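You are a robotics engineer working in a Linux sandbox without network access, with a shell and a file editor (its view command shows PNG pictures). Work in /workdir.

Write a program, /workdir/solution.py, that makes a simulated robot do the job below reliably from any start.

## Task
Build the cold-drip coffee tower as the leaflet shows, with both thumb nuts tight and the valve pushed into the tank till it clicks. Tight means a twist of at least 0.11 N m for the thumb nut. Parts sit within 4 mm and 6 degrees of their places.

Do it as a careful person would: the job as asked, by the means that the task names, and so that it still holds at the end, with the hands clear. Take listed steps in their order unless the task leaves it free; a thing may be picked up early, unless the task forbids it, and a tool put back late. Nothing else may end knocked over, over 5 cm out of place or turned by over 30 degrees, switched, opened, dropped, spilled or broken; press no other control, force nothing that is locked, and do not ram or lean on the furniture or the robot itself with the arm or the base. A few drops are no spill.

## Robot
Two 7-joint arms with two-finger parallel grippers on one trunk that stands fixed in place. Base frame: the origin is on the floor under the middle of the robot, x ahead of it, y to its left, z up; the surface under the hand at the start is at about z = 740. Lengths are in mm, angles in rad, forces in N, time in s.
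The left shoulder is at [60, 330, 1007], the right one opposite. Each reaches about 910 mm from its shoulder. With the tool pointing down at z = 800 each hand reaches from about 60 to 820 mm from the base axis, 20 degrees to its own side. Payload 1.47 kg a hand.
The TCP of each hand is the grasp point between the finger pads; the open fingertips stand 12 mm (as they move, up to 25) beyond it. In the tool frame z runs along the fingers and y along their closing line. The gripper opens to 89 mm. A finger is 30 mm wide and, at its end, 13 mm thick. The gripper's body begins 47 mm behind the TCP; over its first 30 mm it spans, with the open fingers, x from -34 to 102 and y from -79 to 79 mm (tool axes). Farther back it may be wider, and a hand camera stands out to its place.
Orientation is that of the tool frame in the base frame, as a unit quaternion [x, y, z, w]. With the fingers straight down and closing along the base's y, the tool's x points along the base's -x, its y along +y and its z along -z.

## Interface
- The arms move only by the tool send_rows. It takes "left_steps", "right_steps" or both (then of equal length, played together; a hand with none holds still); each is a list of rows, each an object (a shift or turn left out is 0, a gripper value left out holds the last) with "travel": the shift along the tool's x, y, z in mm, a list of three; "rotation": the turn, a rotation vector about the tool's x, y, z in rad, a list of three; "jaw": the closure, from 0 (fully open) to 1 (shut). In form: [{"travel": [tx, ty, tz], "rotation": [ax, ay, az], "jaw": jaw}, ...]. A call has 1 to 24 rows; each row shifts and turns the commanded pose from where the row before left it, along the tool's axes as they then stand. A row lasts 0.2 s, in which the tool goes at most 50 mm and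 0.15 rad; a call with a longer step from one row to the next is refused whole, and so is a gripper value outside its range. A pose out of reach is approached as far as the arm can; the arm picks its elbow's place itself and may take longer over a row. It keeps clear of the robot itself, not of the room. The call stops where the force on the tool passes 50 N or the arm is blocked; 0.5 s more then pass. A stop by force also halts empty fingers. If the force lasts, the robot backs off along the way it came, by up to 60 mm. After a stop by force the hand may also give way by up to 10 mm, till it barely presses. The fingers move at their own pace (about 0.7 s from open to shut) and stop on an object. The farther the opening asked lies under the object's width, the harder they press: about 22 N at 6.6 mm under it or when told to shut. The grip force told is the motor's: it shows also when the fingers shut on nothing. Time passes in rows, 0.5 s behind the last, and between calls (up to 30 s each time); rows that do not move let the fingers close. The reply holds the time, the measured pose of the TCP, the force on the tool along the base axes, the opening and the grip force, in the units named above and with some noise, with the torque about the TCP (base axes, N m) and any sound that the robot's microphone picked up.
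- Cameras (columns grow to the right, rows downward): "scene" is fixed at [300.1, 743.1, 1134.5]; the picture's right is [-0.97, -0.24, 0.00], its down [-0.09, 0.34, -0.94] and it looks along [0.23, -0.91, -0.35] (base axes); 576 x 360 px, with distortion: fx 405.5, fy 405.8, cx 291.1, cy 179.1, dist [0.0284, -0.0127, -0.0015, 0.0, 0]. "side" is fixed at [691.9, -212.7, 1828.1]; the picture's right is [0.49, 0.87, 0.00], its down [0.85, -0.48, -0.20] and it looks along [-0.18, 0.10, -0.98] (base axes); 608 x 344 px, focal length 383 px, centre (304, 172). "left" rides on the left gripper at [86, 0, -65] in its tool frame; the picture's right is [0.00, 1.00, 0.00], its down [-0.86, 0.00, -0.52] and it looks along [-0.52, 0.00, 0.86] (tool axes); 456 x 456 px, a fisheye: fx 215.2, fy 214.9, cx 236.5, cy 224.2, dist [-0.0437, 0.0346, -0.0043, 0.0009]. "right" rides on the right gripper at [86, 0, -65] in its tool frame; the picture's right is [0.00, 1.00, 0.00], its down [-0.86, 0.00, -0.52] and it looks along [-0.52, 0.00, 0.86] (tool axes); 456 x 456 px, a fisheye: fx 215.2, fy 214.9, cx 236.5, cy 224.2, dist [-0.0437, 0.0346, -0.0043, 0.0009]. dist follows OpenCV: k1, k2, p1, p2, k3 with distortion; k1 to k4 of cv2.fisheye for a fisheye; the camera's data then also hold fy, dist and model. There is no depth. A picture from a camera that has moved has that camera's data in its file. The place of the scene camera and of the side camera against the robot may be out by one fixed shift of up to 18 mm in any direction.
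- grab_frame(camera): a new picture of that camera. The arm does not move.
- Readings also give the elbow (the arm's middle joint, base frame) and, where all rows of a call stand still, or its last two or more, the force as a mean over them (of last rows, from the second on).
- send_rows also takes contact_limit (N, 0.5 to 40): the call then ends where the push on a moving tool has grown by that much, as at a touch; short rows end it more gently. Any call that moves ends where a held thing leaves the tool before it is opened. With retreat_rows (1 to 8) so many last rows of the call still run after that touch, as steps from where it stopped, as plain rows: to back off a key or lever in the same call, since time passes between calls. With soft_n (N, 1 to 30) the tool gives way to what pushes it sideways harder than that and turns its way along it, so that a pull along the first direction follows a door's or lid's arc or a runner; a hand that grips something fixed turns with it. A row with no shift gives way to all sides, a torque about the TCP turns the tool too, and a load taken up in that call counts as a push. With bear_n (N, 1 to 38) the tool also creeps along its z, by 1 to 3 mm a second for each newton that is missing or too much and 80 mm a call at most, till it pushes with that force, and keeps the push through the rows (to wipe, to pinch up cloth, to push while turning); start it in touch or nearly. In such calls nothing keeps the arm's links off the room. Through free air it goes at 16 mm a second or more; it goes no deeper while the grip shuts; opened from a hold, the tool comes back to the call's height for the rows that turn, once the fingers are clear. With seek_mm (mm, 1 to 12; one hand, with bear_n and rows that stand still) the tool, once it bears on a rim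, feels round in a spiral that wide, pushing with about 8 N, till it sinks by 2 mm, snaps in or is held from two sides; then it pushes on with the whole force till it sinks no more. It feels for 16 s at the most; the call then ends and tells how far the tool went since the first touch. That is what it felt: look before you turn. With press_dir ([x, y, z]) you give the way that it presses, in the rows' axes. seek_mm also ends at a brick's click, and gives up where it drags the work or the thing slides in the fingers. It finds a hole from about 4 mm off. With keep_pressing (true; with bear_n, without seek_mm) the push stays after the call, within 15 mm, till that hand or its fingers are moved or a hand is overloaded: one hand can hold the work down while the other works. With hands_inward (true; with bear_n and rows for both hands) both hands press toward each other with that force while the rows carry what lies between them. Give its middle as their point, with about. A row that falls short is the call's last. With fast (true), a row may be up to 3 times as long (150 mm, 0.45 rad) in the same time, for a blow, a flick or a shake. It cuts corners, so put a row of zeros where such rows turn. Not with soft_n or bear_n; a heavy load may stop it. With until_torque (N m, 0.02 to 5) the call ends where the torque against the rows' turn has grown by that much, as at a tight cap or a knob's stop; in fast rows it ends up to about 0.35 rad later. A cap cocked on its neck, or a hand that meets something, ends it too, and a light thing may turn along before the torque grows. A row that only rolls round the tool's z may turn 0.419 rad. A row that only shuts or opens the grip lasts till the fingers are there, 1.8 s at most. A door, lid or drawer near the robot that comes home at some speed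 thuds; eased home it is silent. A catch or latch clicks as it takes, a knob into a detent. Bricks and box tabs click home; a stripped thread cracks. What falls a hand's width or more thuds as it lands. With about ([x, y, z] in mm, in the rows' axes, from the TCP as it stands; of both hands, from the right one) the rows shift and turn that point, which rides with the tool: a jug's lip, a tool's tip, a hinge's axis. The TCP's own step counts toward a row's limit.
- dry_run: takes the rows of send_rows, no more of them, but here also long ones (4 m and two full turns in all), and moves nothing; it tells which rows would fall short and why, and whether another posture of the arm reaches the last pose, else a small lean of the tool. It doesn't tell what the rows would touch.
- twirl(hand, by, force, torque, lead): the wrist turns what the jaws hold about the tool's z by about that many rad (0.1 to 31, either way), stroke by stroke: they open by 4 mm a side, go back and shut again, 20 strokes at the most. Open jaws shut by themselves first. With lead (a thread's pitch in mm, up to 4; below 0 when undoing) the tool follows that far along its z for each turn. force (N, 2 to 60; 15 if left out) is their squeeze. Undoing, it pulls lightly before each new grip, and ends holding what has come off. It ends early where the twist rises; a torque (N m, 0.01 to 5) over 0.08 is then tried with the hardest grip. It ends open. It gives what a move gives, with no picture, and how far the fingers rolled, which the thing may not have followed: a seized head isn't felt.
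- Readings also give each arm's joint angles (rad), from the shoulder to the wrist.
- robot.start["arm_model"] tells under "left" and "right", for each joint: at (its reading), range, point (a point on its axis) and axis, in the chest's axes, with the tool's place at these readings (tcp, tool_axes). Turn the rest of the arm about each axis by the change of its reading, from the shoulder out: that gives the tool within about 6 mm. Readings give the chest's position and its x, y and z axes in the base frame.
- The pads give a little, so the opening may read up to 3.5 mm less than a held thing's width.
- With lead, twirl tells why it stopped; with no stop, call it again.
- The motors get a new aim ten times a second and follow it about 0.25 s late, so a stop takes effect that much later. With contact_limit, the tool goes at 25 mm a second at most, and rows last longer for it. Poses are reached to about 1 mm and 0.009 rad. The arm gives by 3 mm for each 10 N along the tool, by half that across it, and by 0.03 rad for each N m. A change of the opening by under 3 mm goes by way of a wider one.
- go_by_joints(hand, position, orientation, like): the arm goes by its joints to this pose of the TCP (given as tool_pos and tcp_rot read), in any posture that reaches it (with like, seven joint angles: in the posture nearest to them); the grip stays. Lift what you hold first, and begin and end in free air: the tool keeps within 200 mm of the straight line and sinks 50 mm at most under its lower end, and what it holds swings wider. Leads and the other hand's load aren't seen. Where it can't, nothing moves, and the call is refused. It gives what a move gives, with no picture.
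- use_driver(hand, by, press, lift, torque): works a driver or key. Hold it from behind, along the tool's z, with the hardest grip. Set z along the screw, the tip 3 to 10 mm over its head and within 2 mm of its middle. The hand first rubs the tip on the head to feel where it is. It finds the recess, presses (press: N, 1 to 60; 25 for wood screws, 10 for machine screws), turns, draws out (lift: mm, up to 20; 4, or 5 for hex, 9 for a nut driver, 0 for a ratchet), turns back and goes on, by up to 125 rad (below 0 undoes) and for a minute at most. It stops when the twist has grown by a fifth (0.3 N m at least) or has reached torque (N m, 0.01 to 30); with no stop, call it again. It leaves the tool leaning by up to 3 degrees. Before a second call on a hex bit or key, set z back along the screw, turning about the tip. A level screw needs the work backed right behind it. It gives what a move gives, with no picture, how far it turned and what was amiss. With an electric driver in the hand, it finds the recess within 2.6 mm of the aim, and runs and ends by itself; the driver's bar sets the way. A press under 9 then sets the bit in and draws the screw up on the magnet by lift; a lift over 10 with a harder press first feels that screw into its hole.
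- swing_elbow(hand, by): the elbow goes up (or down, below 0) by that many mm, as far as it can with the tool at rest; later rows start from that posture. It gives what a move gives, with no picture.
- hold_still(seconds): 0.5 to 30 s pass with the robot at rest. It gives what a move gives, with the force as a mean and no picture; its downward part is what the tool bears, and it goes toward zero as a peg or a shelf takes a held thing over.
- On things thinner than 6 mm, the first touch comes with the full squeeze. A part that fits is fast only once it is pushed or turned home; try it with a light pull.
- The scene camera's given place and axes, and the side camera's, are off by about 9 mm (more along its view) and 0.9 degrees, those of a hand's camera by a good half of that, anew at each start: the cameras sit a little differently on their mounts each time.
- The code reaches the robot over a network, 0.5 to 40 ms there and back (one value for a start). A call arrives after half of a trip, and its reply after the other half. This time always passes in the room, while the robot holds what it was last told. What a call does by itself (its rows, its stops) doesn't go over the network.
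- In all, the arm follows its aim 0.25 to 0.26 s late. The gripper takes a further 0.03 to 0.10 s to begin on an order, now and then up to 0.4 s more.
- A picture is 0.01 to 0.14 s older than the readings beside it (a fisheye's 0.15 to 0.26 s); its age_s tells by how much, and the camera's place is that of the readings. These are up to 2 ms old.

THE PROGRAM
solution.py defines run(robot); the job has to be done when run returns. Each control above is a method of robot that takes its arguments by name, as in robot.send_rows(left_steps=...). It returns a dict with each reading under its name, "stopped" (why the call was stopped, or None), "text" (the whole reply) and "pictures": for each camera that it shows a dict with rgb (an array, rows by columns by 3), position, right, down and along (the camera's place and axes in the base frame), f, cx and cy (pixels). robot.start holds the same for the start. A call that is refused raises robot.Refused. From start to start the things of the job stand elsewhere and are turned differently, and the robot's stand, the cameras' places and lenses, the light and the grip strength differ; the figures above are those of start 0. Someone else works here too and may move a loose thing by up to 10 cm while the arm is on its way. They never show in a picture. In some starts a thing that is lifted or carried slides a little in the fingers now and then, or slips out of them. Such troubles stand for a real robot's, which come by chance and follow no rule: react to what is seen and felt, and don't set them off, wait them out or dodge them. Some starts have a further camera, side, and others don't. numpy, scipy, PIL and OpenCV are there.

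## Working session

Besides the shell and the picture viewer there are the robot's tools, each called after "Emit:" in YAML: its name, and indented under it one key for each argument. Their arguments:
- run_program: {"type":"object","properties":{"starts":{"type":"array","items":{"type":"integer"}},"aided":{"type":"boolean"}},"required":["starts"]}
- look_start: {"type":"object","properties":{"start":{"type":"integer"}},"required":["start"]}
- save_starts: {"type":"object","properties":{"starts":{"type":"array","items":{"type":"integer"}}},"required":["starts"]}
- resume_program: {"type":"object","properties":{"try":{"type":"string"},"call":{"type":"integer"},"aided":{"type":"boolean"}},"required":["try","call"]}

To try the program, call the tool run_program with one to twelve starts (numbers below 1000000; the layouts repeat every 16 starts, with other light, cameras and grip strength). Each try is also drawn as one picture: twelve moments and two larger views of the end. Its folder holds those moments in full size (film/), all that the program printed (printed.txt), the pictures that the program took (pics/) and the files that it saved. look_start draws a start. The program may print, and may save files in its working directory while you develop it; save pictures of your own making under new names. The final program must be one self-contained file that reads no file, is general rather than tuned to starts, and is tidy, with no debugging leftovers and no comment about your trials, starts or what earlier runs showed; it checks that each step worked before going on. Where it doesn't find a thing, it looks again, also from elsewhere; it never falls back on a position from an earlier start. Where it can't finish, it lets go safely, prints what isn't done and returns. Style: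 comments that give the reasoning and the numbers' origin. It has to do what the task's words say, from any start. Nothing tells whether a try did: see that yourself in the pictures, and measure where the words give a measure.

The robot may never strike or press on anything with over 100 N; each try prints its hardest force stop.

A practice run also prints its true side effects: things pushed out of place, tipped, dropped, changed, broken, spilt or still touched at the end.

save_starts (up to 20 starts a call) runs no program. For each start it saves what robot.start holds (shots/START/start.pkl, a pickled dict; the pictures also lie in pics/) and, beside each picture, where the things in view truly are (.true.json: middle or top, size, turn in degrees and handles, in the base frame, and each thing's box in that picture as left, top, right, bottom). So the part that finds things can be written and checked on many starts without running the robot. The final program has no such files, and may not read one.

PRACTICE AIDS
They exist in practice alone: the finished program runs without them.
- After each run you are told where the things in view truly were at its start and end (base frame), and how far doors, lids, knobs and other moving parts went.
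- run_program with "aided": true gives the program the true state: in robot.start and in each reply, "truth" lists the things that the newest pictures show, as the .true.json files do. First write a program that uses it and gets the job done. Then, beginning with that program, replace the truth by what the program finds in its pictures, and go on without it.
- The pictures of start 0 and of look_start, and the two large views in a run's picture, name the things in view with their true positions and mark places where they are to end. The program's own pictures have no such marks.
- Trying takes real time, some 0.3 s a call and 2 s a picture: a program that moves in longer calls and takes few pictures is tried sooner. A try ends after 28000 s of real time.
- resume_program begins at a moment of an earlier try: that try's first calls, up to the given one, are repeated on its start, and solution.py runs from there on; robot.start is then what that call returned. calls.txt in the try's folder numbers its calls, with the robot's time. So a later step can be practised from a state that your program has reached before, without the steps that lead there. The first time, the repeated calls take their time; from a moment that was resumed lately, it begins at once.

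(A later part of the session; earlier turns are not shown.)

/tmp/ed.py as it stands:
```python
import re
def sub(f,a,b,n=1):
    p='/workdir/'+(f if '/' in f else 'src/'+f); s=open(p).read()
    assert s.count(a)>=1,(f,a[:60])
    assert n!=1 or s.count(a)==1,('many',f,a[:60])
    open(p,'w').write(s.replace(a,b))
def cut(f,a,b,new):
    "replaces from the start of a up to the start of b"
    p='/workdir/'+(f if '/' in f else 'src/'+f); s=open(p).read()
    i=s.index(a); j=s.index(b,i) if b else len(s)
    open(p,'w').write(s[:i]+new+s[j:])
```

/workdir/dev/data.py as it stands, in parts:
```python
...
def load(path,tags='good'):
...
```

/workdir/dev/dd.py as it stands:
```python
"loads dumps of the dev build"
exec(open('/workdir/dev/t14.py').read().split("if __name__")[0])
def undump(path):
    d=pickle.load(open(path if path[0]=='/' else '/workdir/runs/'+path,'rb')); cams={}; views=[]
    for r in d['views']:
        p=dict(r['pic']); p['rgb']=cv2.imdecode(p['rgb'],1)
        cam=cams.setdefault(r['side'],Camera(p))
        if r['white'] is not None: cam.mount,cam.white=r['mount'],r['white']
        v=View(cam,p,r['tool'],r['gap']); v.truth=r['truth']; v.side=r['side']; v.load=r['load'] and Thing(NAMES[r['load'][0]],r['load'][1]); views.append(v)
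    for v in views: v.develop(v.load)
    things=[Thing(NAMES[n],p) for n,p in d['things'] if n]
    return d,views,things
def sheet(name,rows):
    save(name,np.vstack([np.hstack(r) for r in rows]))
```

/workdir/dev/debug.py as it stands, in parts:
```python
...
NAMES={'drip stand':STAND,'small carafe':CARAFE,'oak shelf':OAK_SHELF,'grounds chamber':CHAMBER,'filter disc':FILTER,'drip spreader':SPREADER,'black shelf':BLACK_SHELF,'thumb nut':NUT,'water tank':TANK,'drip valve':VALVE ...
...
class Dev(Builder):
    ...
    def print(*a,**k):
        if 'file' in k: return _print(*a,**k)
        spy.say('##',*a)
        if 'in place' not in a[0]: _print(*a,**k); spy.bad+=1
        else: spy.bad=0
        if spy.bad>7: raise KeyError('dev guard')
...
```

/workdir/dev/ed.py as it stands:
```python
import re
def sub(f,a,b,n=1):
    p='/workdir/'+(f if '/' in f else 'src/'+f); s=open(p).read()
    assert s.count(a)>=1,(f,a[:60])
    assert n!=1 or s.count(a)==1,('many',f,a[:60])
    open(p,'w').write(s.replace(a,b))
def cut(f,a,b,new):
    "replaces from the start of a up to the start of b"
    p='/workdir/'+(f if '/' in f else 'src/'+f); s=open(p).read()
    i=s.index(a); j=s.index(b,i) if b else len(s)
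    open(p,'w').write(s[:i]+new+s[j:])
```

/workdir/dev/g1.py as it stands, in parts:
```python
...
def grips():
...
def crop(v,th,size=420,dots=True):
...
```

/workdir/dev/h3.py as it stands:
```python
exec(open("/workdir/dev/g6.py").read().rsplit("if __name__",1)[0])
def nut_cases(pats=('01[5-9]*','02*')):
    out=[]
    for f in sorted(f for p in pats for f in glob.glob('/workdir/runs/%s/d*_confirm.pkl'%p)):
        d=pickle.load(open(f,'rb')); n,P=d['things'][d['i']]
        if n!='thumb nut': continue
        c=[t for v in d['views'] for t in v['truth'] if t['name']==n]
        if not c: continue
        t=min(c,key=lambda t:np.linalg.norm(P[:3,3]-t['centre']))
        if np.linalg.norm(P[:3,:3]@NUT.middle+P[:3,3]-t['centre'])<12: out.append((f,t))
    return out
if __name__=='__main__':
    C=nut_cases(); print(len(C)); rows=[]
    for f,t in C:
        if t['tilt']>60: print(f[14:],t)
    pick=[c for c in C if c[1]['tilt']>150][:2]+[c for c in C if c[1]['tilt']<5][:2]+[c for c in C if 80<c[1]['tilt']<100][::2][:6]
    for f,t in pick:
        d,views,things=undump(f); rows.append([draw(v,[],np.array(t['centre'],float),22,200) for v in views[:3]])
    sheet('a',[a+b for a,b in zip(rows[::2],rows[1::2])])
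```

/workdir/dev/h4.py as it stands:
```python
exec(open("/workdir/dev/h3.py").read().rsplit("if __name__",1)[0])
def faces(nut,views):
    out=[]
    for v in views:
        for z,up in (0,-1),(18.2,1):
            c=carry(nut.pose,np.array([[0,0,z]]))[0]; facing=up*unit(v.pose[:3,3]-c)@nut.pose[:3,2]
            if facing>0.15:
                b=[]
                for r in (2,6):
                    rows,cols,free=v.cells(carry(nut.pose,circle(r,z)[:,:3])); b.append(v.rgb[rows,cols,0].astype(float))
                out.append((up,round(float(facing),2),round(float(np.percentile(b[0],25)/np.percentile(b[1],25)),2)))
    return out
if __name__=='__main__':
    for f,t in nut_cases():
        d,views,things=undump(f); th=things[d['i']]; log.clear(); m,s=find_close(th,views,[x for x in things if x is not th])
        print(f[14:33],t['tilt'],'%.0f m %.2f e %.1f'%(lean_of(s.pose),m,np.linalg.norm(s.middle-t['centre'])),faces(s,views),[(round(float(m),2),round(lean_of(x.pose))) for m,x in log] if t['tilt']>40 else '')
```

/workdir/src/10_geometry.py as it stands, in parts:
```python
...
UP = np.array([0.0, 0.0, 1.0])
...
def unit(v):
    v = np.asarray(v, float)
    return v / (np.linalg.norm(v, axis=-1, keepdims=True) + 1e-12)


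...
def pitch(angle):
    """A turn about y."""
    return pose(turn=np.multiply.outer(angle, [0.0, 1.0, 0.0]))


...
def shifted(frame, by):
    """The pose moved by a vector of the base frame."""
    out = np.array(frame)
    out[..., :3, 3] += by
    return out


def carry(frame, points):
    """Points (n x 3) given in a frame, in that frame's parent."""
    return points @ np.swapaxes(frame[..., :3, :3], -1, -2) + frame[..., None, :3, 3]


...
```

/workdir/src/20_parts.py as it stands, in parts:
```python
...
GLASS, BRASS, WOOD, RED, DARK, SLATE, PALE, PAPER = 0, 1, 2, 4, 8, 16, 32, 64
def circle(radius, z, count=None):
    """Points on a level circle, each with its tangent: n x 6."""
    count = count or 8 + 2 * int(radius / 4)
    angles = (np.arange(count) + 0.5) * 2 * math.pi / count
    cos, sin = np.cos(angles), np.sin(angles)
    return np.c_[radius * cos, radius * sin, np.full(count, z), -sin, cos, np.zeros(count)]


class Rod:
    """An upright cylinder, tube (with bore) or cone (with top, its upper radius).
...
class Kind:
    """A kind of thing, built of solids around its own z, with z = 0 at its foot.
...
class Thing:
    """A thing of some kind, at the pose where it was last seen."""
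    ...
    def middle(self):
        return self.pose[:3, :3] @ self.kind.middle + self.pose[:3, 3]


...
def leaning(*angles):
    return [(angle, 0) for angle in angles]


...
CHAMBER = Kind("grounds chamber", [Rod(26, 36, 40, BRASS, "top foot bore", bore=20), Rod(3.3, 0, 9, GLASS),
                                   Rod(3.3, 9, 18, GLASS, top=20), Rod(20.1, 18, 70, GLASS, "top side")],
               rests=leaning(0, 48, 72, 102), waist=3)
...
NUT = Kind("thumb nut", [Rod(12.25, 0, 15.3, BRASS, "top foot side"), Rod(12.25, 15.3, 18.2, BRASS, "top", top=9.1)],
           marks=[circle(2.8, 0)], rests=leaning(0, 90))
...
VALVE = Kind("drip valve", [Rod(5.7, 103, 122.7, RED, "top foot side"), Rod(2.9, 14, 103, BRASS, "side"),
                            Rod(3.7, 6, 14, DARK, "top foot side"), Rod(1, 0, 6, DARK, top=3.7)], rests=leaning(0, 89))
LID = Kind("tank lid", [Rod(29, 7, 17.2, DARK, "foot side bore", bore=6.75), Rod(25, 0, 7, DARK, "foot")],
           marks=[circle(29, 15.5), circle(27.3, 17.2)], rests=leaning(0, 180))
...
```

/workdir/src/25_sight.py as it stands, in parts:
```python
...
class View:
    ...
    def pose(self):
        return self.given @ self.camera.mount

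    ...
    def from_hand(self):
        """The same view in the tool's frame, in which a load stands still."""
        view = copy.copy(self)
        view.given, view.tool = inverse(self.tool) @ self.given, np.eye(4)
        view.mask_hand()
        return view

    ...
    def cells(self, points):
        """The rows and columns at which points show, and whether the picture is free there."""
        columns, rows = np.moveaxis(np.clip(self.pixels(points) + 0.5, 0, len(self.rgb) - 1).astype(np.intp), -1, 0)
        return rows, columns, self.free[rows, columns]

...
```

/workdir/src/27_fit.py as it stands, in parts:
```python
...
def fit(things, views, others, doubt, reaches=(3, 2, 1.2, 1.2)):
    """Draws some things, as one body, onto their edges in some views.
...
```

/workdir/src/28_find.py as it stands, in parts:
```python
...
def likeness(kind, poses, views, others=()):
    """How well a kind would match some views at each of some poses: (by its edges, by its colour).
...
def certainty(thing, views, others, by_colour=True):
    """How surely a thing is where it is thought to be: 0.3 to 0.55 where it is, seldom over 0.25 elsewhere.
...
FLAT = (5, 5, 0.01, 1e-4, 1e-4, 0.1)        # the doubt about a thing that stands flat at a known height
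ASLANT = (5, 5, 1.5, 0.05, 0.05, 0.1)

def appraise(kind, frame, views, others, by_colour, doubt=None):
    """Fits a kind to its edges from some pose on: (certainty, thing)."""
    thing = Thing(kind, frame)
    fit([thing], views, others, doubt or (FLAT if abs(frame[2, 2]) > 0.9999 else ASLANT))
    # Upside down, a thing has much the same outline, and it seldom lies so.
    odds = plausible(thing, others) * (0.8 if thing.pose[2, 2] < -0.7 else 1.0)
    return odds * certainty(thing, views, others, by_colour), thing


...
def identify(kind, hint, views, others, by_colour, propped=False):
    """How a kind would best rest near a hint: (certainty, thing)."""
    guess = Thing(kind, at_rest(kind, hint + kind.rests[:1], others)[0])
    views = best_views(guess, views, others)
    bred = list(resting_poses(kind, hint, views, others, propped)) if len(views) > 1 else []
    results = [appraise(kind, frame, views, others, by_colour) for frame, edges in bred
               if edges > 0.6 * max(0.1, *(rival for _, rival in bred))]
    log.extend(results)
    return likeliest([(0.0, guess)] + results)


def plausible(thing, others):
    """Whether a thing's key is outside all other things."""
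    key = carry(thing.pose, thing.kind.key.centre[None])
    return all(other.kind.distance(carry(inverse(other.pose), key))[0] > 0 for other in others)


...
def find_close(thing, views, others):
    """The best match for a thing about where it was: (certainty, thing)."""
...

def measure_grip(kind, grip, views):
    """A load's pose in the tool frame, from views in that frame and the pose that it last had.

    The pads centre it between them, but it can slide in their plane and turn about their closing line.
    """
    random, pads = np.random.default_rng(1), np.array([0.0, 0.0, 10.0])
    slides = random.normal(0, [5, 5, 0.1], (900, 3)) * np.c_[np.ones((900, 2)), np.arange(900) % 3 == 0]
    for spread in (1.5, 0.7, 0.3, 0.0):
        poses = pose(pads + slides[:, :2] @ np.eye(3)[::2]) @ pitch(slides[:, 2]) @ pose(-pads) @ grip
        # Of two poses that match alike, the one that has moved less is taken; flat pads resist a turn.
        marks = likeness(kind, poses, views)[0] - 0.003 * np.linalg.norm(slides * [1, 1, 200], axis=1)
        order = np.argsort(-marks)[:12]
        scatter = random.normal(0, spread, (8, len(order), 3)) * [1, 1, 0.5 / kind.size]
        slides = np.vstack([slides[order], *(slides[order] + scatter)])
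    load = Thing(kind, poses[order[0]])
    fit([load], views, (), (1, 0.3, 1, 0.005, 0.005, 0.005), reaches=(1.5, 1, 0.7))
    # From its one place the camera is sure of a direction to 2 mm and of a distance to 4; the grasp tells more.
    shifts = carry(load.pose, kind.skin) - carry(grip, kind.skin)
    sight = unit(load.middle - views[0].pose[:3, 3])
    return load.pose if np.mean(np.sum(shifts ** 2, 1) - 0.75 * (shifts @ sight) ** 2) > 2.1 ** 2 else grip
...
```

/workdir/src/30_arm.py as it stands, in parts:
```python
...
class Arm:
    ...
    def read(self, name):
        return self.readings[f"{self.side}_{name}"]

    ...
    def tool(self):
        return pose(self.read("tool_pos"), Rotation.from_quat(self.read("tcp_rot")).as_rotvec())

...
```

```bash
cd /workdir; export OMP_NUM_THREADS=1 OPENBLAS_NUM_THREADS=1; cat > /tmp/e.py <<'E'
exec(open('/workdir/dev/ed.py').read())
sub('28_find.py','''def appraise(kind, frame, views, others, by_colour, doubt=None):
    """Fits a kind to its edges from some pose on: (certainty, thing)."""
    thing = Thing(kind, frame)
    fit([thing], views, others, doubt or (FLAT if abs(frame[2, 2]) > 0.9999 else ASLANT))
    # Upside down, a thing has much the same outline, and it seldom lies so.
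    odds = plausible(thing, others) * (0.8 if thing.pose[2, 2] < -0.7 else 1.0)
    return odds * certainty(thing, views, others, by_colour), thing
''','''def bore_odds(nut, views):
    """A factor for a nut's certainty, from its ends: they look alike but for the dark bore in the foot."""
    foot, top = 0.0, 0.0
    for view, (z, up) in itertools.product(views, ((0.0, -1), (2 * NUT.middle[2], 1))):
        inner, outer = (carry(nut.pose, circle(radius, z)[:, :3]) for radius in (2, 6))
        facing = up * unit(view.pose[:3, 3] - inner.mean(0)) @ nut.pose[:3, 2]
        if facing > 0.25 and view.cells(outer)[2].all():
            inner, outer = (np.percentile(view.rgb[view.cells(ring)[:2]][:, 0], 25) for ring in (inner, outer))
            # A bore has under 0.75 of the brightness of the face around it, and a plain middle over 0.85.
            dark = facing * np.clip(4 - 5 * inner / (outer + 1), -1, 1)
            foot, top = foot + dark * (up < 0), top + dark * (up > 0)
    return 0.7 if top > foot + 0.2 and max(top, -foot) > 0.2 else 1.2 if foot > 0.2 else 1.0


def appraise(kind, frame, views, others, by_colour, doubt=None):
    """Fits a kind to its edges from some pose on: (certainty, thing)."""
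    thing = Thing(kind, frame)
    fit([thing], views, others, doubt or (FLAT if abs(frame[2, 2]) > 0.9999 else ASLANT))
    # Upside down, a thing has much the same outline, and it seldom lies so.
    odds = bore_odds(thing, views) if kind is NUT else 0.9 if thing.pose[2, 2] < -0.7 else 1.0
    return odds * plausible(thing, others) * certainty(thing, views, others, by_colour), thing


def end_for_end(kind, frame):
    """The pose of a thing with its key turned round in its place, and as high up as before."""
    turned = frame @ pose(2 * kind.key.centre) @ pitch(math.pi)
    return shifted(turned, (carry(frame, kind.skin)[:, 2].min() - carry(turned, kind.skin)[:, 2].min()) * UP)
''')
sub('28_find.py','''    results = [appraise(kind, frame, views, others, by_colour) for frame, edges in bred
''','''    bred += [(end_for_end(kind, frame), edges) for frame, edges in bred if kind is NUT]
    results = [appraise(kind, frame, views, others, by_colour) for frame, edges in bred
''')
E
python /tmp/e.py; python dev/h4.py | awk '$2>40 || $7>2 || $3>35' | cut -c1-220
```

```text
021_start16/d029_co 90 89 m 0.39 e 2.1 [(1, 0.9, 1.06), (1, 0.59, 1.09), (1, 0.52, 1.07)] [(0.3, 0), (0.36, 90), (0.18, 180), (0.23, 91)]
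021_start16/d030_co 90 89 m 0.53 e 1.8 [(1, 0.46, 1.07)] [(0.39, 0), (0.51, 90), (0.25, 180), (0.31, 91)]
021_start19/d034_co 90 90 m 0.42 e 0.5 [(-1, 0.52, 0.51)] [(0.27, 0), (0.42, 90), (0.15, 180), (0.32, 91)]
021_start19/d035_co 90 90 m 0.53 e 0.5 [(1, 0.2, 1.02), (1, 0.21, 0.94)] [(0.4, 0), (0.49, 90), (0.22, 180), (0.38, 89)]
021_start19/d039_co 0 4 m 0.23 e 4.5 [(1, 0.79, 1.02), (1, 0.99, 1.39), (1, 0.85, 1.06)] 
022_start16/d033_co 90 88 m 0.35 e 2.4 [(1, 0.91, 1.03), (1, 0.62, 1.1), (1, 0.52, 1.06)] [(0.26, 0), (0.33, 89), (0.2, 180), (0.21, 91)]
022_start19/d034_co 90 90 m 0.38 e 0.7 [(-1, 0.53, 0.49)] [(0.26, 0), (0.38, 90), (0.15, 180), (0.31, 90)]
022_start19/d035_co 90 89 m 0.52 e 0.6 [(1, 0.23, 0.99), (1, 0.23, 0.95)] [(0.4, 18), (0.48, 89), (0.3, 161), (0.3, 92)]
023_start20/d044_co 180 180 m 0.48 e 0.8 [(-1, 0.79, 0.15), (-1, 0.98, 0.28), (-1, 0.87, 0.22)] [(0.19, 0), (0.23, 91), (0.48, 180), (0.17, 92)]
023_start20/d045_co 180 180 m 0.52 e 1.0 [(-1, 0.73, 0.17), (-1, 0.96, 0.38), (-1, 0.85, 0.24)] [(0.2, 0), (0.17, 90), (0.52, 180), (0.25, 90)]
023_start20/d049_co 180 180 m 0.52 e 0.2 [(-1, 0.8, 0.13), (-1, 0.99, 0.59), (-1, 0.86, 0.32)] [(0.18, 0), (0.23, 91), (0.52, 180), (0.21, 92)]
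023_start20/d051_co 180 180 m 0.52 e 0.3 [(-1, 0.8, 0.26), (-1, 0.98, 0.44), (-1, 0.86, 0.35)] [(0.24, 0), (0.18, 93), (0.52, 180), (0.25, 88)]
023_start20/d055_co 180 180 m 0.56 e 0.6 [(-1, 0.79, 0.3), (-1, 0.98, 0.31), (-1, 0.87, 0.28)] [(0.22, 0), (0.56, 180)]
023_start20/d057_co 90 91 m 0.55 e 1.2 [(1, 0.34, 1.02), (1, 0.53, 1.04), (1, 0.33, 1.11)] [(0.4, 0), (0.52, 91), (0.26, 180), (0.34, 92)]
023_start22/d032_co 90 90 m 0.32 e 0.6 [(-1, 0.27, 0.75)] [(0.3, 0), (0.24, 88), (0.22, 180), (0.17, 92), (0.31, 8), (0.3, 27), (0.19, 133), (0.2, 165), (0.18, 177), (0.21, 171), (0.16, 151), (0.31, 48), (0.29, 14), (0.2
023_start35/d029_co 90 20 m 0.36 e 1.1 [(1, 0.81, 1.41), (1, 0.82, 1.03), (1, 0.99, 1.4)] [(0.3, 20), (0.25, 93), (0.19, 159), (0.35, 90)]
023_start35/d030_co 90 90 m 0.53 e 1.6 [(-1, 0.6, 0.42), (-1, 0.33, 0.43)] [(0.33, 0), (0.53, 90), (0.24, 180), (0.35, 91)]
023_start35/d031_co 90 89 m 0.57 e 2.6 [(1, 0.21, 0.96), (1, 0.19, 0.95)] [(0.35, 0), (0.55, 89), (0.24, 180), (0.32, 93)]
023_start35/d038_co 90 90 m 0.56 e 1.3 [(-1, 0.42, 0.83), (-1, 0.61, 0.51), (-1, 0.51, 0.61)] [(0.37, 0), (0.56, 90), (0.2, 180), (0.44, 92)]
023_start35/d042_co 90 91 m 0.61 e 1.0 [(-1, 0.4, 0.66), (-1, 0.6, 0.45), (-1, 0.51, 0.48)] [(0.34, 0), (0.61, 91), (0.22, 180), (0.42, 90)]
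023_start35/d044_co 90 91 m 0.42 e 1.9 [(1, 0.41, 1.05)] [(0.34, 0), (0.42, 91), (0.2, 180), (0.24, 89)]
023_start35/d046_co 90 91 m 0.43 e 1.7 [(1, 0.31, 1.05), (-1, 0.22, 0.81)] [(0.33, 0), (0.43, 91), (0.22, 180), (0.25, 92)]
023_start41/d034_co 90 90 m 0.48 e 1.2 [(-1, 0.36, 0.72), (-1, 0.18, 0.94)] [(0.36, 0), (0.45, 90), (0.23, 180), (0.38, 90)]
```

```bash
cd /workdir; cat dev/g5.py; grep -h -e "==" -e "grip change" runs/02[23]*/log.txt | awk '/==/{k=$4 $5; next}{for(i=1;i<=NF;i++) if($i=="c") {c=$(i+1)}; a[k]=a[k]" "c} END{for(k in a) print k, a[k]}' | while read k r; do echo $k $(echo $r | tr ' ' '\n' | sort | tr '\n' ' '); done
```

```text
exec(open("/workdir/dev/g1.py").read().rsplit("if __name__",1)[0])
rng=np.random.default_rng(0); R={}; seen={}
for f,k,e,a in sorted(grips(),key=lambda x:x[1].name):
    if np.linalg.norm(e)>1.5 or abs(a)>2 or (len(sys.argv)>1 and not any(n in k.name for n in sys.argv[1:])): continue
    seen[k]=seen.get(k,0)+1
    d,views,things=undump(f); g=views[0].load.pose; vs=[v.from_hand() for v in views]; r=R.setdefault(k.name,[[],[]])
    r[0].append(measure_grip(k,g,vs) is not g)
    for t in rng.uniform(0,6.28)+np.arange(5)*1.257:
        p=shifted(g,rng.uniform(5,8)*np.array([np.cos(t),0,np.sin(t)])); m=measure_grip(k,p,vs)
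        r[1].append((m is p,*((m-g)[:3,3]+e)[::2],np.degrees(turn_between(g,m)[1])))
for n,(a,b) in R.items():
    b=np.array(b,float); print('%-16s false %d/%d missed %d/%d'%(n,sum(a),len(a),b[:,0].sum(),len(b)),'rms',np.sqrt((b[:,1:]**2).mean(0)),'max',abs(b[:,1:]).max(0))
watertank 0.00 0.00 0.00 0.00 0.00 0.31 0.35 0.36 0.36 0.37 0.43 0.43 0.44 0.45
blackshelf 0.27 0.28 0.28 0.30 0.35 0.35 0.37 0.39 0.40 0.42 0.43 0.43 0.44 0.45 0.45 0.46 0.46 0.48 0.51 0.60
dripspreader 0.01 0.05 0.07 0.07 0.09 0.09 0.10 0.10 0.10 0.11 0.12 0.12 0.13 0.14 0.14 0.18 0.18 0.29
tanklid 0.16 0.16 0.22 0.23 0.23 0.28 0.30 0.31 0.32 0.33 0.34 0.34 0.34 0.35 0.36 0.36 0.39 0.40 0.40 0.41
oakshelf 0.30 0.32 0.32 0.35 0.37 0.39 0.40 0.41 0.42 0.43 0.44 0.45 0.46 0.48 0.48 0.49 0.49 0.50 0.50 0.53
groundschamber 0.22 0.25 0.25 0.26 0.28 0.29 0.30 0.31 0.32 0.32 0.33 0.34 0.36 0.36 0.37 0.37 0.40 0.42
dripvalve 0.27 0.34 0.40 0.41 0.43 0.44 0.45 0.45 0.45 0.45 0.47 0.47 0.49 0.50
filterdisc 0.21 0.23 0.24 0.25 0.26 0.26 0.26 0.29 0.31 0.31 0.32 0.32 0.32 0.33 0.34 0.37 0.38 0.40
thumbnut 0.09 0.20 0.23 0.23 0.23 0.24 0.24 0.24 0.25 0.26 0.26 0.27 0.27 0.27 0.27 0.27 0.27 0.30 0.31 0.31 0.31 0.31 0.32 0.32 0.33 0.33 0.34 0.34 0.34 0.35 0.36 0.36 0.36 0.37 0.37 0.38 0.39 0.41 0.43 0.50 0.52 0.64
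carafe 0.00 0.00 0.24 0.27 0.28 0.28 0.29 0.30 0.31 0.32 0.32 0.33 0.34 0.34 0.35 0.36 0.36 0.37 0.38 0.39 0.41 0.41
```

```bash
cd /workdir; export OMP_NUM_THREADS=1 OPENBLAS_NUM_THREADS=1; grep -h "grip change" runs/02[0-3]*/log.txt | awk '{print}' | sed 's/\[ */[/g' | python3 -c "
import sys,re
import numpy as np
for l in sys.stdin:
    a=[np.array(x.split(),float) for x in re.findall(r'\[([^\]]*)\]',l)]
    if len(a)==4 and (np.linalg.norm(a[3])>4.5): print(l.strip()[:170])
" | head -70
```

```text
775 1657   grip change [1.7 0.1 0.8] [-0.2  0.7 -0. ] c 0.09 err [-0.6  0.5  5.8] tilt 1/3 | prior err [-1.8  1.9  6.2] tilt 0/3
265 512   grip change [0. 0. 0.] [0. 0. 0.] c 0.06 err [0.2 -0.1 -5.1] tilt 0/1 | prior err [0.2 -0.1 -5.1] tilt 0/1
381 626   grip change [-1.3  0.  -3.8] [0.  -1.6  0. ] c 0.07 err [0.7 -0.5 -1.3] tilt 2/1 | prior err [-0.4  0.1 -5.1] tilt 0/1
1108 2000   grip change [-4.1  0.   8.3] [0.1 1.7 0.1] c 0.31 err [10.8   8.6 -12. ] tilt 32/38 | prior err [10.1  3.8 -4.2] tilt 32/38
1210 2111   grip change [3.7 0.  1.2] [0.  1.3 0. ] c 0.24 err [-6.8  -3.8 -30.1] tilt 69/97 | prior err [-6.   -6.6 -27.5] tilt 70/97
1248 2197   grip change [0. 0. 0.] [0. 0. 0.] c 0.14 err [5.9  6.6 -7.4] tilt 32/36 | prior err [5.9  6.6 -7.4] tilt 32/36
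1369 2321   grip change [-5.7  0.  -4.2] [0.  -5.4  0. ] c 0.08 err [-2.3 -8.1 -8.3] tilt 79/90 | prior err [-3.8  -5.  -14.4] tilt 74/90
551 1058   grip change [0.1 0.2 4.8] [-0.  -0.2  0.1] c 0.60 err [-0.5 -0.   1. ] tilt 0/0 yaw -0.2 | prior err [-0.5 -0.2  5.8] tilt 0/0 yaw -0.1
202 400   grip change [4.3 -0.1  6.5] [0.1 -0.6  0. ] c 0.00 err [0.7  3.7 16.1] tilt 1/0 | prior err [-0.3 -0.5 22.6] tilt 0/0
536 729   grip change [-3.8  0.1  8.6] [-0.   0.3 -0. ] c 0.00 err [0.  -0.1  9.6] tilt 0/0 | prior err [0.9  3.6 18.2] tilt 0/0
761 1126   grip change [-2.1  0.3  4.6] [0.1 0.3 0.2] c 0.35 err [1.7 -0.6  3.1] tilt 22/23 yaw -0.5 | prior err [-2.1 -2.1  6.3] tilt 22/23 yaw -0.5
756 1457   grip change [1.6 -0.3 17.4] [0.1  0.1 -0. ] c 0.00 err [-0.9  1.1  3.7] tilt 0/0 | prior err [0.7  0.5 21.1] tilt 0/0
715 1386   grip change [-1.   0.4  6.9] [-0.1 -0.1 -0. ] c 0.43 err [-0.6  0.4 -1.1] tilt 0/1 | prior err [0.6 0.5 5.7] tilt 0/1
133 261   grip change [-0.5  0.1  6.1] [-0.  -0.2  0. ] c 0.41 err [-0.2 -0.4 -0.4] tilt 0/0 | prior err [-0.5  0.1  5.7] tilt 0/0
328 610   grip change [-0.4 -0.1  5.4] [0.  0.2 0.1] c 0.51 err [-0.4 -0.5  0.3] tilt 0/0 yaw 0.2 | prior err [-0.8 -0.5  5.7] tilt 0/0 yaw 0.4
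```

```bash
cd /workdir; export OMP_NUM_THREADS=1 OPENBLAS_NUM_THREADS=1; cat > /tmp/e.py <<'E'
exec(open('/workdir/dev/ed.py').read())
sub('28_find.py','''    slides = random.normal(0, [5, 5, 0.1], (900, 3)) * np.c_[np.ones((900, 2)), np.arange(900) % 3 == 0]
''','''    slides = random.normal(0, [5, 5, 0.1], (900, 3)) * np.c_[np.ones((900, 2)), np.arange(900) % 3 == 0]
    # Its weight may also draw it down, along itself, by as much as the pads allow.
    drawn = random.normal(0, [2, 2, 0], (300, 3)) - np.outer(np.linspace(0, min(30, 2 * kind.waist.half[2] + 3), 300), [*grip[[0, 2], 2], 0])
    slides = np.vstack([slides, drawn])
''')
E
python /tmp/e.py; cat > dev/h5.py <<'E'
exec(open("/workdir/dev/g1.py").read().rsplit("if __name__",1)[0])
R={}
for f,k,e,a in grips():
    d,views,things=undump(f); g=views[0].load.pose; vs=[v.from_hand() for v in views]
    if np.linalg.norm(e)>4 and abs(a)<10:
        m=measure_grip(k,g,vs); print(f[14:33],k.name,len(vs),'prior',e,'now',(m-g)[:3,3]+e,'c %.2f'%certainty(Thing(k,m),vs,[],False))
    elif np.linalg.norm(e)<2:
        m=measure_grip(k,g,vs); R.setdefault(k.name,[]).append((np.linalg.norm((m-g)[:3,3]+e),certainty(Thing(k,m),vs,[],False)))
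for n,r in R.items(): r=np.array(r); print(n,len(r),np.sort(r[:,0])[-4:],np.sort(r[:,1])[:4])
E
python dev/h5.py
```

```text
021_start23/d066_gr drip valve 1 prior [-1.27 -0.12 -6.48] now [-0.09  0.17 -4.53] c 0.43
021_start23/d071_gr drip valve 1 prior [-4.2   0.64 -0.18] now [ 0.15  0.69 -6.05] c 0.31
021_start25/d021_gr drip spreader 1 prior [ 0.45 -0.1   4.95] now [-1.81 -0.09  1.98] c 0.35
023_start17/d040_gr black shelf 3 prior [ 0.21 -0.13 -5.7 ] now [ 0.22  0.07 -0.78] c 0.60
023_start20/d008_gr carafe 3 prior [ -0.95  -0.08 -22.6 ] now [-2.34  0.52  1.99] c 0.37
023_start20/d010_gr carafe 1 prior [  3.86   0.03 -18.15] now [ 0.27  0.12 -9.44] c 0.32
023_start20/d032_gr black shelf 3 prior [ 1.03  0.19 -4.27] now [-1.14  0.43  0.36] c 0.35
023_start21/d042_gr water tank 3 prior [  0.22   0.57 -19.95] now [ 1.72  0.18 -1.5 ] c 0.42
023_start22/d038_gr water tank 3 prior [ 0.13 -0.31 -6.25] now [-0.94  0.2   0.51] c 0.43
023_start29/d004_gr carafe 3 prior [ 0.07  0.06 -5.31] now [-0.57  0.16  0.81] c 0.41
023_start35/d041_gr thumb nut 1 prior [-3.74 -0.12  2.3 ] now [-3.74 -0.12  2.3 ] c 0.18
023_start41/d024_gr black shelf 3 prior [ 0.5  -0.02 -6.2 ] now [ 0.21 -0.06 -0.81] c 0.50
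carafe 27 [1.11 1.12 1.12 1.31] [0.26 0.27 0.28 0.28]
oak shelf 27 [1.61 1.64 1.75 1.9 ] [0.29 0.3  0.32 0.32]
grounds chamber 21 [1.15 1.27 1.53 5.93] [0.22 0.26 0.27 0.28]
filter disc 24 [1.02 1.05 1.43 1.61] [0.24 0.25 0.26 0.26]
drip spreader 25 [1.17 1.27 1.44 1.56] [0.12 0.13 0.14 0.21]
black shelf 21 [1.28 1.33 1.37 1.59] [0.27 0.28 0.28 0.28]
thumb nut 45 [1.61 3.63 3.92 6.88] [0.2  0.2  0.23 0.23]
water tank 15 [0.92 0.96 1.12 1.46] [0.31 0.35 0.36 0.36]
drip valve 17 [4.66 5.96 6.61 8.88] [0.37 0.39 0.4  0.4 ]
tank lid 20 [1.01 1.32 1.44 4.35] [0.18 0.18 0.25 0.28]
```

```bash
cd /workdir; export OMP_NUM_THREADS=1 OPENBLAS_NUM_THREADS=1; cat > dev/h6.py <<'E'
exec(open("/workdir/dev/g1.py").read().rsplit("if __name__",1)[0])
src=open('/workdir/src/28_find.py').read(); src=src[src.index('def measure_grip'):].replace('def measure_grip','def old').replace('slides = np.vstack([slides, drawn])','pass'); exec(src)
for f,k,e,a in grips():
    if np.linalg.norm(e)<2 and k in (VALVE,NUT,LID,CHAMBER):
        d,views,things=undump(f); g=views[0].load.pose; vs=[v.from_hand() for v in views]
        m=measure_grip(k,g,vs); o=old(k,g,vs)
        if m is not g or o is not g: print(f[14:33],k.name,len(vs),'prior',e,'now',(m-g)[:3,3]+e,'old',(o-g)[:3,3]+e,'c %.2f %.2f %.2f'%tuple(certainty(Thing(k,x),vs,[],False) for x in (g,m,o)),'l %.2f %.2f %.2f'%tuple(likeness(k,np.array([g,m,o]),vs)[0]))
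E
python dev/h6.py
```

```text
021_start16/d031_gr thumb nut 3 prior [-0.56  0.06 -0.58] now [-0.56  0.06 -0.58] old [-3.51  0.07  3.65] c 0.34 0.34 0.62 l 0.21 0.21 0.50
022_start16/d034_gr thumb nut 1 prior [ 0.54 -0.14 -1.24] now [-2.98 -0.08  2.55] old [-3.22 -0.08  2.71] c 0.34 0.33 0.34 l 0.21 0.17 0.18
022_start16/d053_gr tank lid 1 prior [0.7  0.03 0.9 ] now [ 3.26  0.08 -2.87] old [ 2.39  0.03 -2.3 ] c 0.24 0.32 0.33 l 0.12 0.22 0.22
022_start18/d044_gr drip valve 3 prior [-0.35 -0.3   0.05] now [-3.87 -0.31  2.59] old [-0.35 -0.3   0.05] c 0.43 0.50 0.43 l 0.29 0.33 0.29
022_start23/d030_gr thumb nut 1 prior [-0.97 -0.83 -0.2 ] now [-0.97 -0.83 -0.2 ] old [-4.34 -0.82  2.5 ] c 0.25 0.25 0.31 l 0.15 0.15 0.21
022_start23/d046_gr drip valve 3 prior [1.39 0.49 0.6 ] now [ 4.22  0.94 -5.  ] old [ 4.22  0.94 -5.  ] c 0.35 0.57 0.57 l 0.22 0.41 0.41
023_start17/d060_gr drip valve 3 prior [-0.18  0.21  1.36] now [ 1.24  0.45 -5.81] old [ 1.24  0.45 -5.81] c 0.39 0.44 0.44 l 0.23 0.28 0.28
023_start20/d058_gr thumb nut 3 prior [-0.88 -0.13 -0.31] now [-0.88 -0.13 -0.31] old [-2.84 -0.11  3.22] c 0.27 0.27 0.56 l 0.12 0.12 0.37
023_start21/d046_gr drip valve 3 prior [ 0.05 -0.01  0.4 ] now [-0.21 -0.06 -8.88] old [-0.21 -0.06 -8.88] c 0.38 0.44 0.44 l 0.23 0.28 0.28
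023_start22/d033_gr thumb nut 3 prior [-0.72  0.29 -1.39] now [-4.87  0.35  4.85] old [-4.87  0.35  4.85] c 0.29 0.54 0.54 l 0.20 0.43 0.43
023_start30/d012_gr grounds chamber 3 prior [-0.14  0.4   0.2 ] now [-3.58  0.55  4.7 ] old [-3.82  0.55  4.67] c 0.34 0.37 0.38 l 0.20 0.23 0.23
023_start41/d035_gr thumb nut 3 prior [-0.63  0.26 -0.74] now [-2.46  0.23  2.66] old [-3.37  0.23  3.48] c 0.24 0.39 0.41 l 0.12 0.26 0.28
```

```bash
cd /workdir; export OMP_NUM_THREADS=1 OPENBLAS_NUM_THREADS=1; cat > /tmp/t.py <<'E'
exec(open("/workdir/dev/g1.py").read().rsplit("if __name__",1)[0])
rows=[]
for f,k,e,a in grips():
    if any(s in f for s in ('021_start16/d031','023_start22/d033','023_start41/d035','023_start21/d046')):
        d,views,things=undump(f); g=views[0].load.pose; vs=[v.from_hand() for v in views]
        m=measure_grip(k,g,vs); print(f,g[:3,2],m[:3,2],[t for t in views[0].truth if NAMES.get(t['name']) is k], (views[0].tool@g)[:3,3])
        rows.append([crop(vs[0],Thing(k,shifted(g,-e)),300),crop(vs[0],Thing(k,m),300),crop(vs[0],Thing(k,shifted(g,-e)),300,False)])
sheet('a',rows)
E
python /tmp/t.py
```

```text
/workdir/runs/021_start16/d031_grip.pkl [-0.71  0.   -0.71] [-0.71  0.   -0.71] [{'name': 'thumb nut', 'centre': [527.0, -63.0, 1021.0], 'size': [25.0, 25.0, 18.0], 'yaw': 150.0, 'tilt': 0, 'foot_top_z': [1011.0, 1030.0]}, {'name': 'thumb nut', 'centre': [491.0, 249.0, 757.0], 'size': [25.0, 25.0, 18.0], 'yaw': -106.0, 'tilt': 0, 'foot_top_z': [748.0, 766.0]}] [ 526.96  -62.95 1012.7 ]
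/workdir/runs/023_start21/d046_grip.pkl [ 0.5   0.   -0.87] [ 0.55  0.   -0.84] [{'name': 'drip valve', 'centre': [555.0, 27.0, 1128.0], 'size': [12.0, 12.0, 123.0], 'yaw': -90.0, 'tilt': 0, 'foot_top_z': [1066.0, 1189.0]}] [ 555.07   27.49 1066.33]
/workdir/runs/023_start22/d033_grip.pkl [-0.97  0.   -0.26] [-0.97 -0.   -0.25] [{'name': 'thumb nut', 'centre': [497.0, -182.0, 985.0], 'size': [25.0, 25.0, 18.0], 'yaw': 90.0, 'tilt': 0, 'foot_top_z': [976.0, 994.0]}, {'name': 'thumb nut', 'centre': [622.0, -223.0, 1019.0], 'size': [25.0, 25.0, 18.0], 'yaw': -120.0, 'tilt': 1, 'foot_top_z': [1010.0, 1028.0]}] [ 622.   -224.22 1010.96]
/workdir/runs/023_start41/d035_grip.pkl [-0.97  0.   -0.26] [-0.97  0.   -0.26] [{'name': 'thumb nut', 'centre': [443.0, -72.0, 1020.0], 'size': [25.0, 25.0, 18.0], 'yaw': 58.0, 'tilt': 0, 'foot_top_z': [1011.0, 1029.0]}, {'name': 'thumb nut', 'centre': [574.0, -53.0, 985.0], 'size': [25.0, 25.0, 18.0], 'yaw': -45.0, 'tilt': 0, 'foot_top_z': [976.0, 994.0]}] [ 443.56  -71.78 1011.7 ]
```

View /workdir/view/a.png

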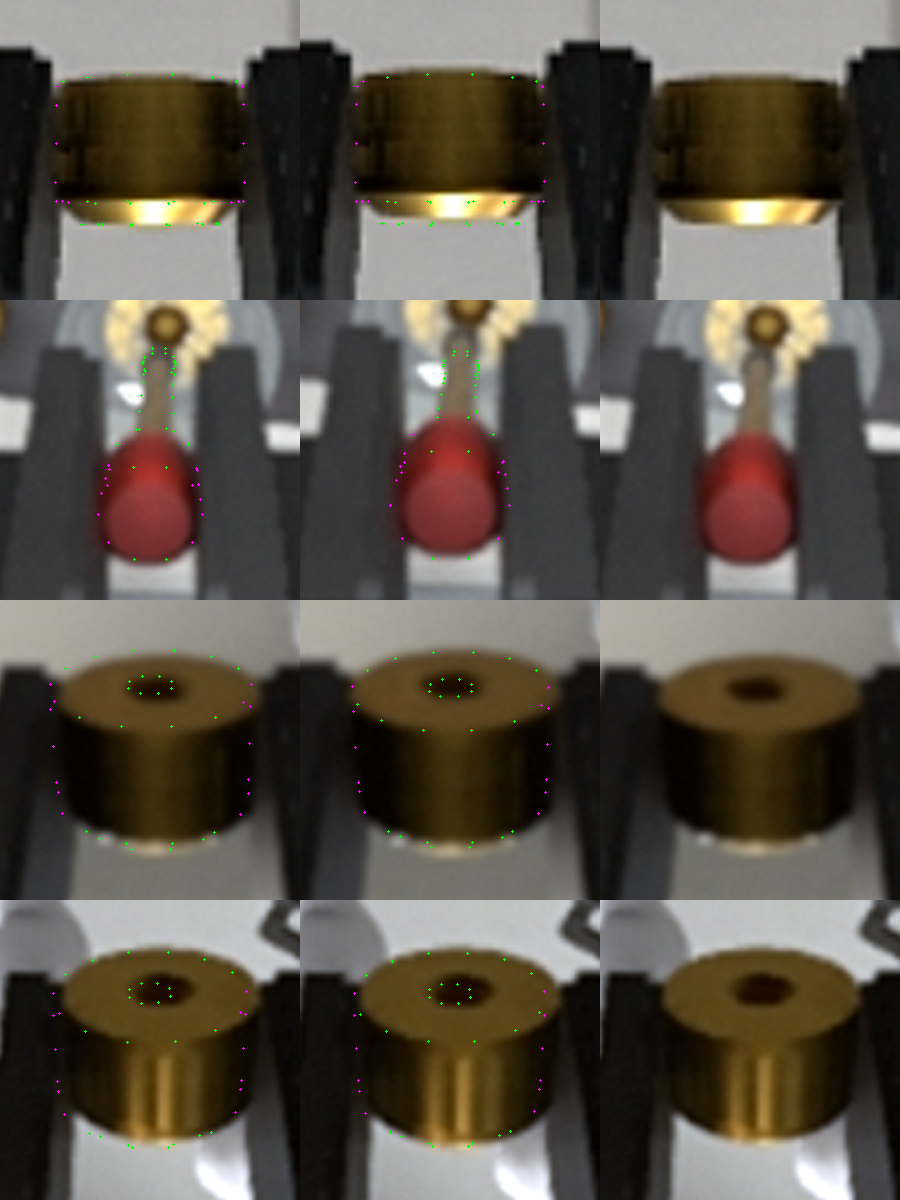

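```bash
cd /workdir; export OMP_NUM_THREADS=1 OPENBLAS_NUM_THREADS=1; cat > /tmp/t.py <<'E'
exec(open("/workdir/dev/h3.py").read().rsplit("if __name__",1)[0])
A=[];B=[]
for f,k,e,a in grips():
    if k is NUT and np.linalg.norm(e)<2 and abs(a)<3:
        d,views,things=undump(f); g=views[0].load.pose; A.append((shifted(g,-e),[views[0].from_hand()]))
for f,t in nut_cases()[::2]:
    d,views,things=undump(f); th=things[d['i']]; m,s=find_close(th,views,[x for x in things if x is not th])
    if m>.4: B.append((shifted(s.pose,t['centre']-s.middle),views))
print(len(A),len(B))
def ev(r,h,H,rt,rb):
    k=Kind("thumb nut", [Rod(r, 0, h, BRASS, "top foot side"), Rod(r, h, H, BRASS, "top", top=rt)], marks=[circle(rb, 0)], rests=leaning(0, 90)); out=[]
    for S in A,B:
        c=[]
        for P,vs in S:
            th=Thing(k,P); fit([th],vs,(),(.15,.15,.15,.005,.005,.005),reaches=(1,.7)); c.append(certainty(th,vs,[],False))
        out.append(np.mean(c))
    return np.array(out)
x=np.array([12.25,15.3,18.2,9.1,2.8]); best=ev(*x); print(x,best)
for it in range(2):
  for i in range(5):
    for d in (-.2,.2):
        while True:
            y=x.copy(); y[i]+=d; v=ev(*y)
            if v.sum()>best.sum(): x,best=y,v; print(x,best*10)
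            else: break
E
python /tmp/t.py
```

```text
45 37Traceback (most recent call last):
  File "/tmp/t.py", line 18, in <module>
    x=np.array([12.25,15.3,18.2,9.1,2.8]); best=ev(*x); print(x,best)
                                                ~~^^^^
  File "/tmp/t.py", line 11, in ev
    k=Kind("thumb nut", [Rod(r, 0, h, BRASS, "top foot side"), Rod(r, h, H, BRASS, "top", top=rt)], marks=[circle(rb, 0)], rests=leaning(0, 90)); out=[]
                         ~~~^^^^^^^^^^^^^^^^^^^^^^^^^^^^^^^^^
  File "/workdir/src/20_parts.py", line 37, in __init__
    spots = [np.c_[around * (radius + top) / 2 + self.centre, around]] * (high - low > 5)
            ~~~~~~~~~~~~~~~~~~~~~~~~~~~~~~~~~~~~~~~~~~~~~~~~~~~~~~~~~~~^~~~~~~~~~~~~~~~~~
TypeError: can't multiply sequence by non-int of type 'numpy.bool'
```

```bash
cd /workdir; export OMP_NUM_THREADS=1 OPENBLAS_NUM_THREADS=1; sed -i 's/ev(\*x)/ev(*x.tolist())/; s/ev(\*y)/ev(*y.tolist())/' /tmp/t.py; python /tmp/t.py
```

```text
45 37
[12.25 15.3  18.2   9.1   2.8 ] [0.28 0.4 ]
[12.25 15.3  18.4   9.1   2.8 ] [2.77 4.  ]
[12.25 15.3  18.4   8.9   2.8 ] [2.77 4.01]
[12.25 15.3  18.4   8.7   2.8 ] [2.77 4.01]
[12.25 15.3  18.4   8.7   3.  ] [2.77 4.01]
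[12.25 15.3  18.6   8.7   3.  ] [2.8  3.98]
[12.25 15.3  18.6   8.9   3.  ] [2.78 4.  ]
[12.25 15.3  18.6   8.9   3.2 ] [2.78 4.01]
[12.25 15.3  18.6   8.9   3.4 ] [2.78 4.01]
```

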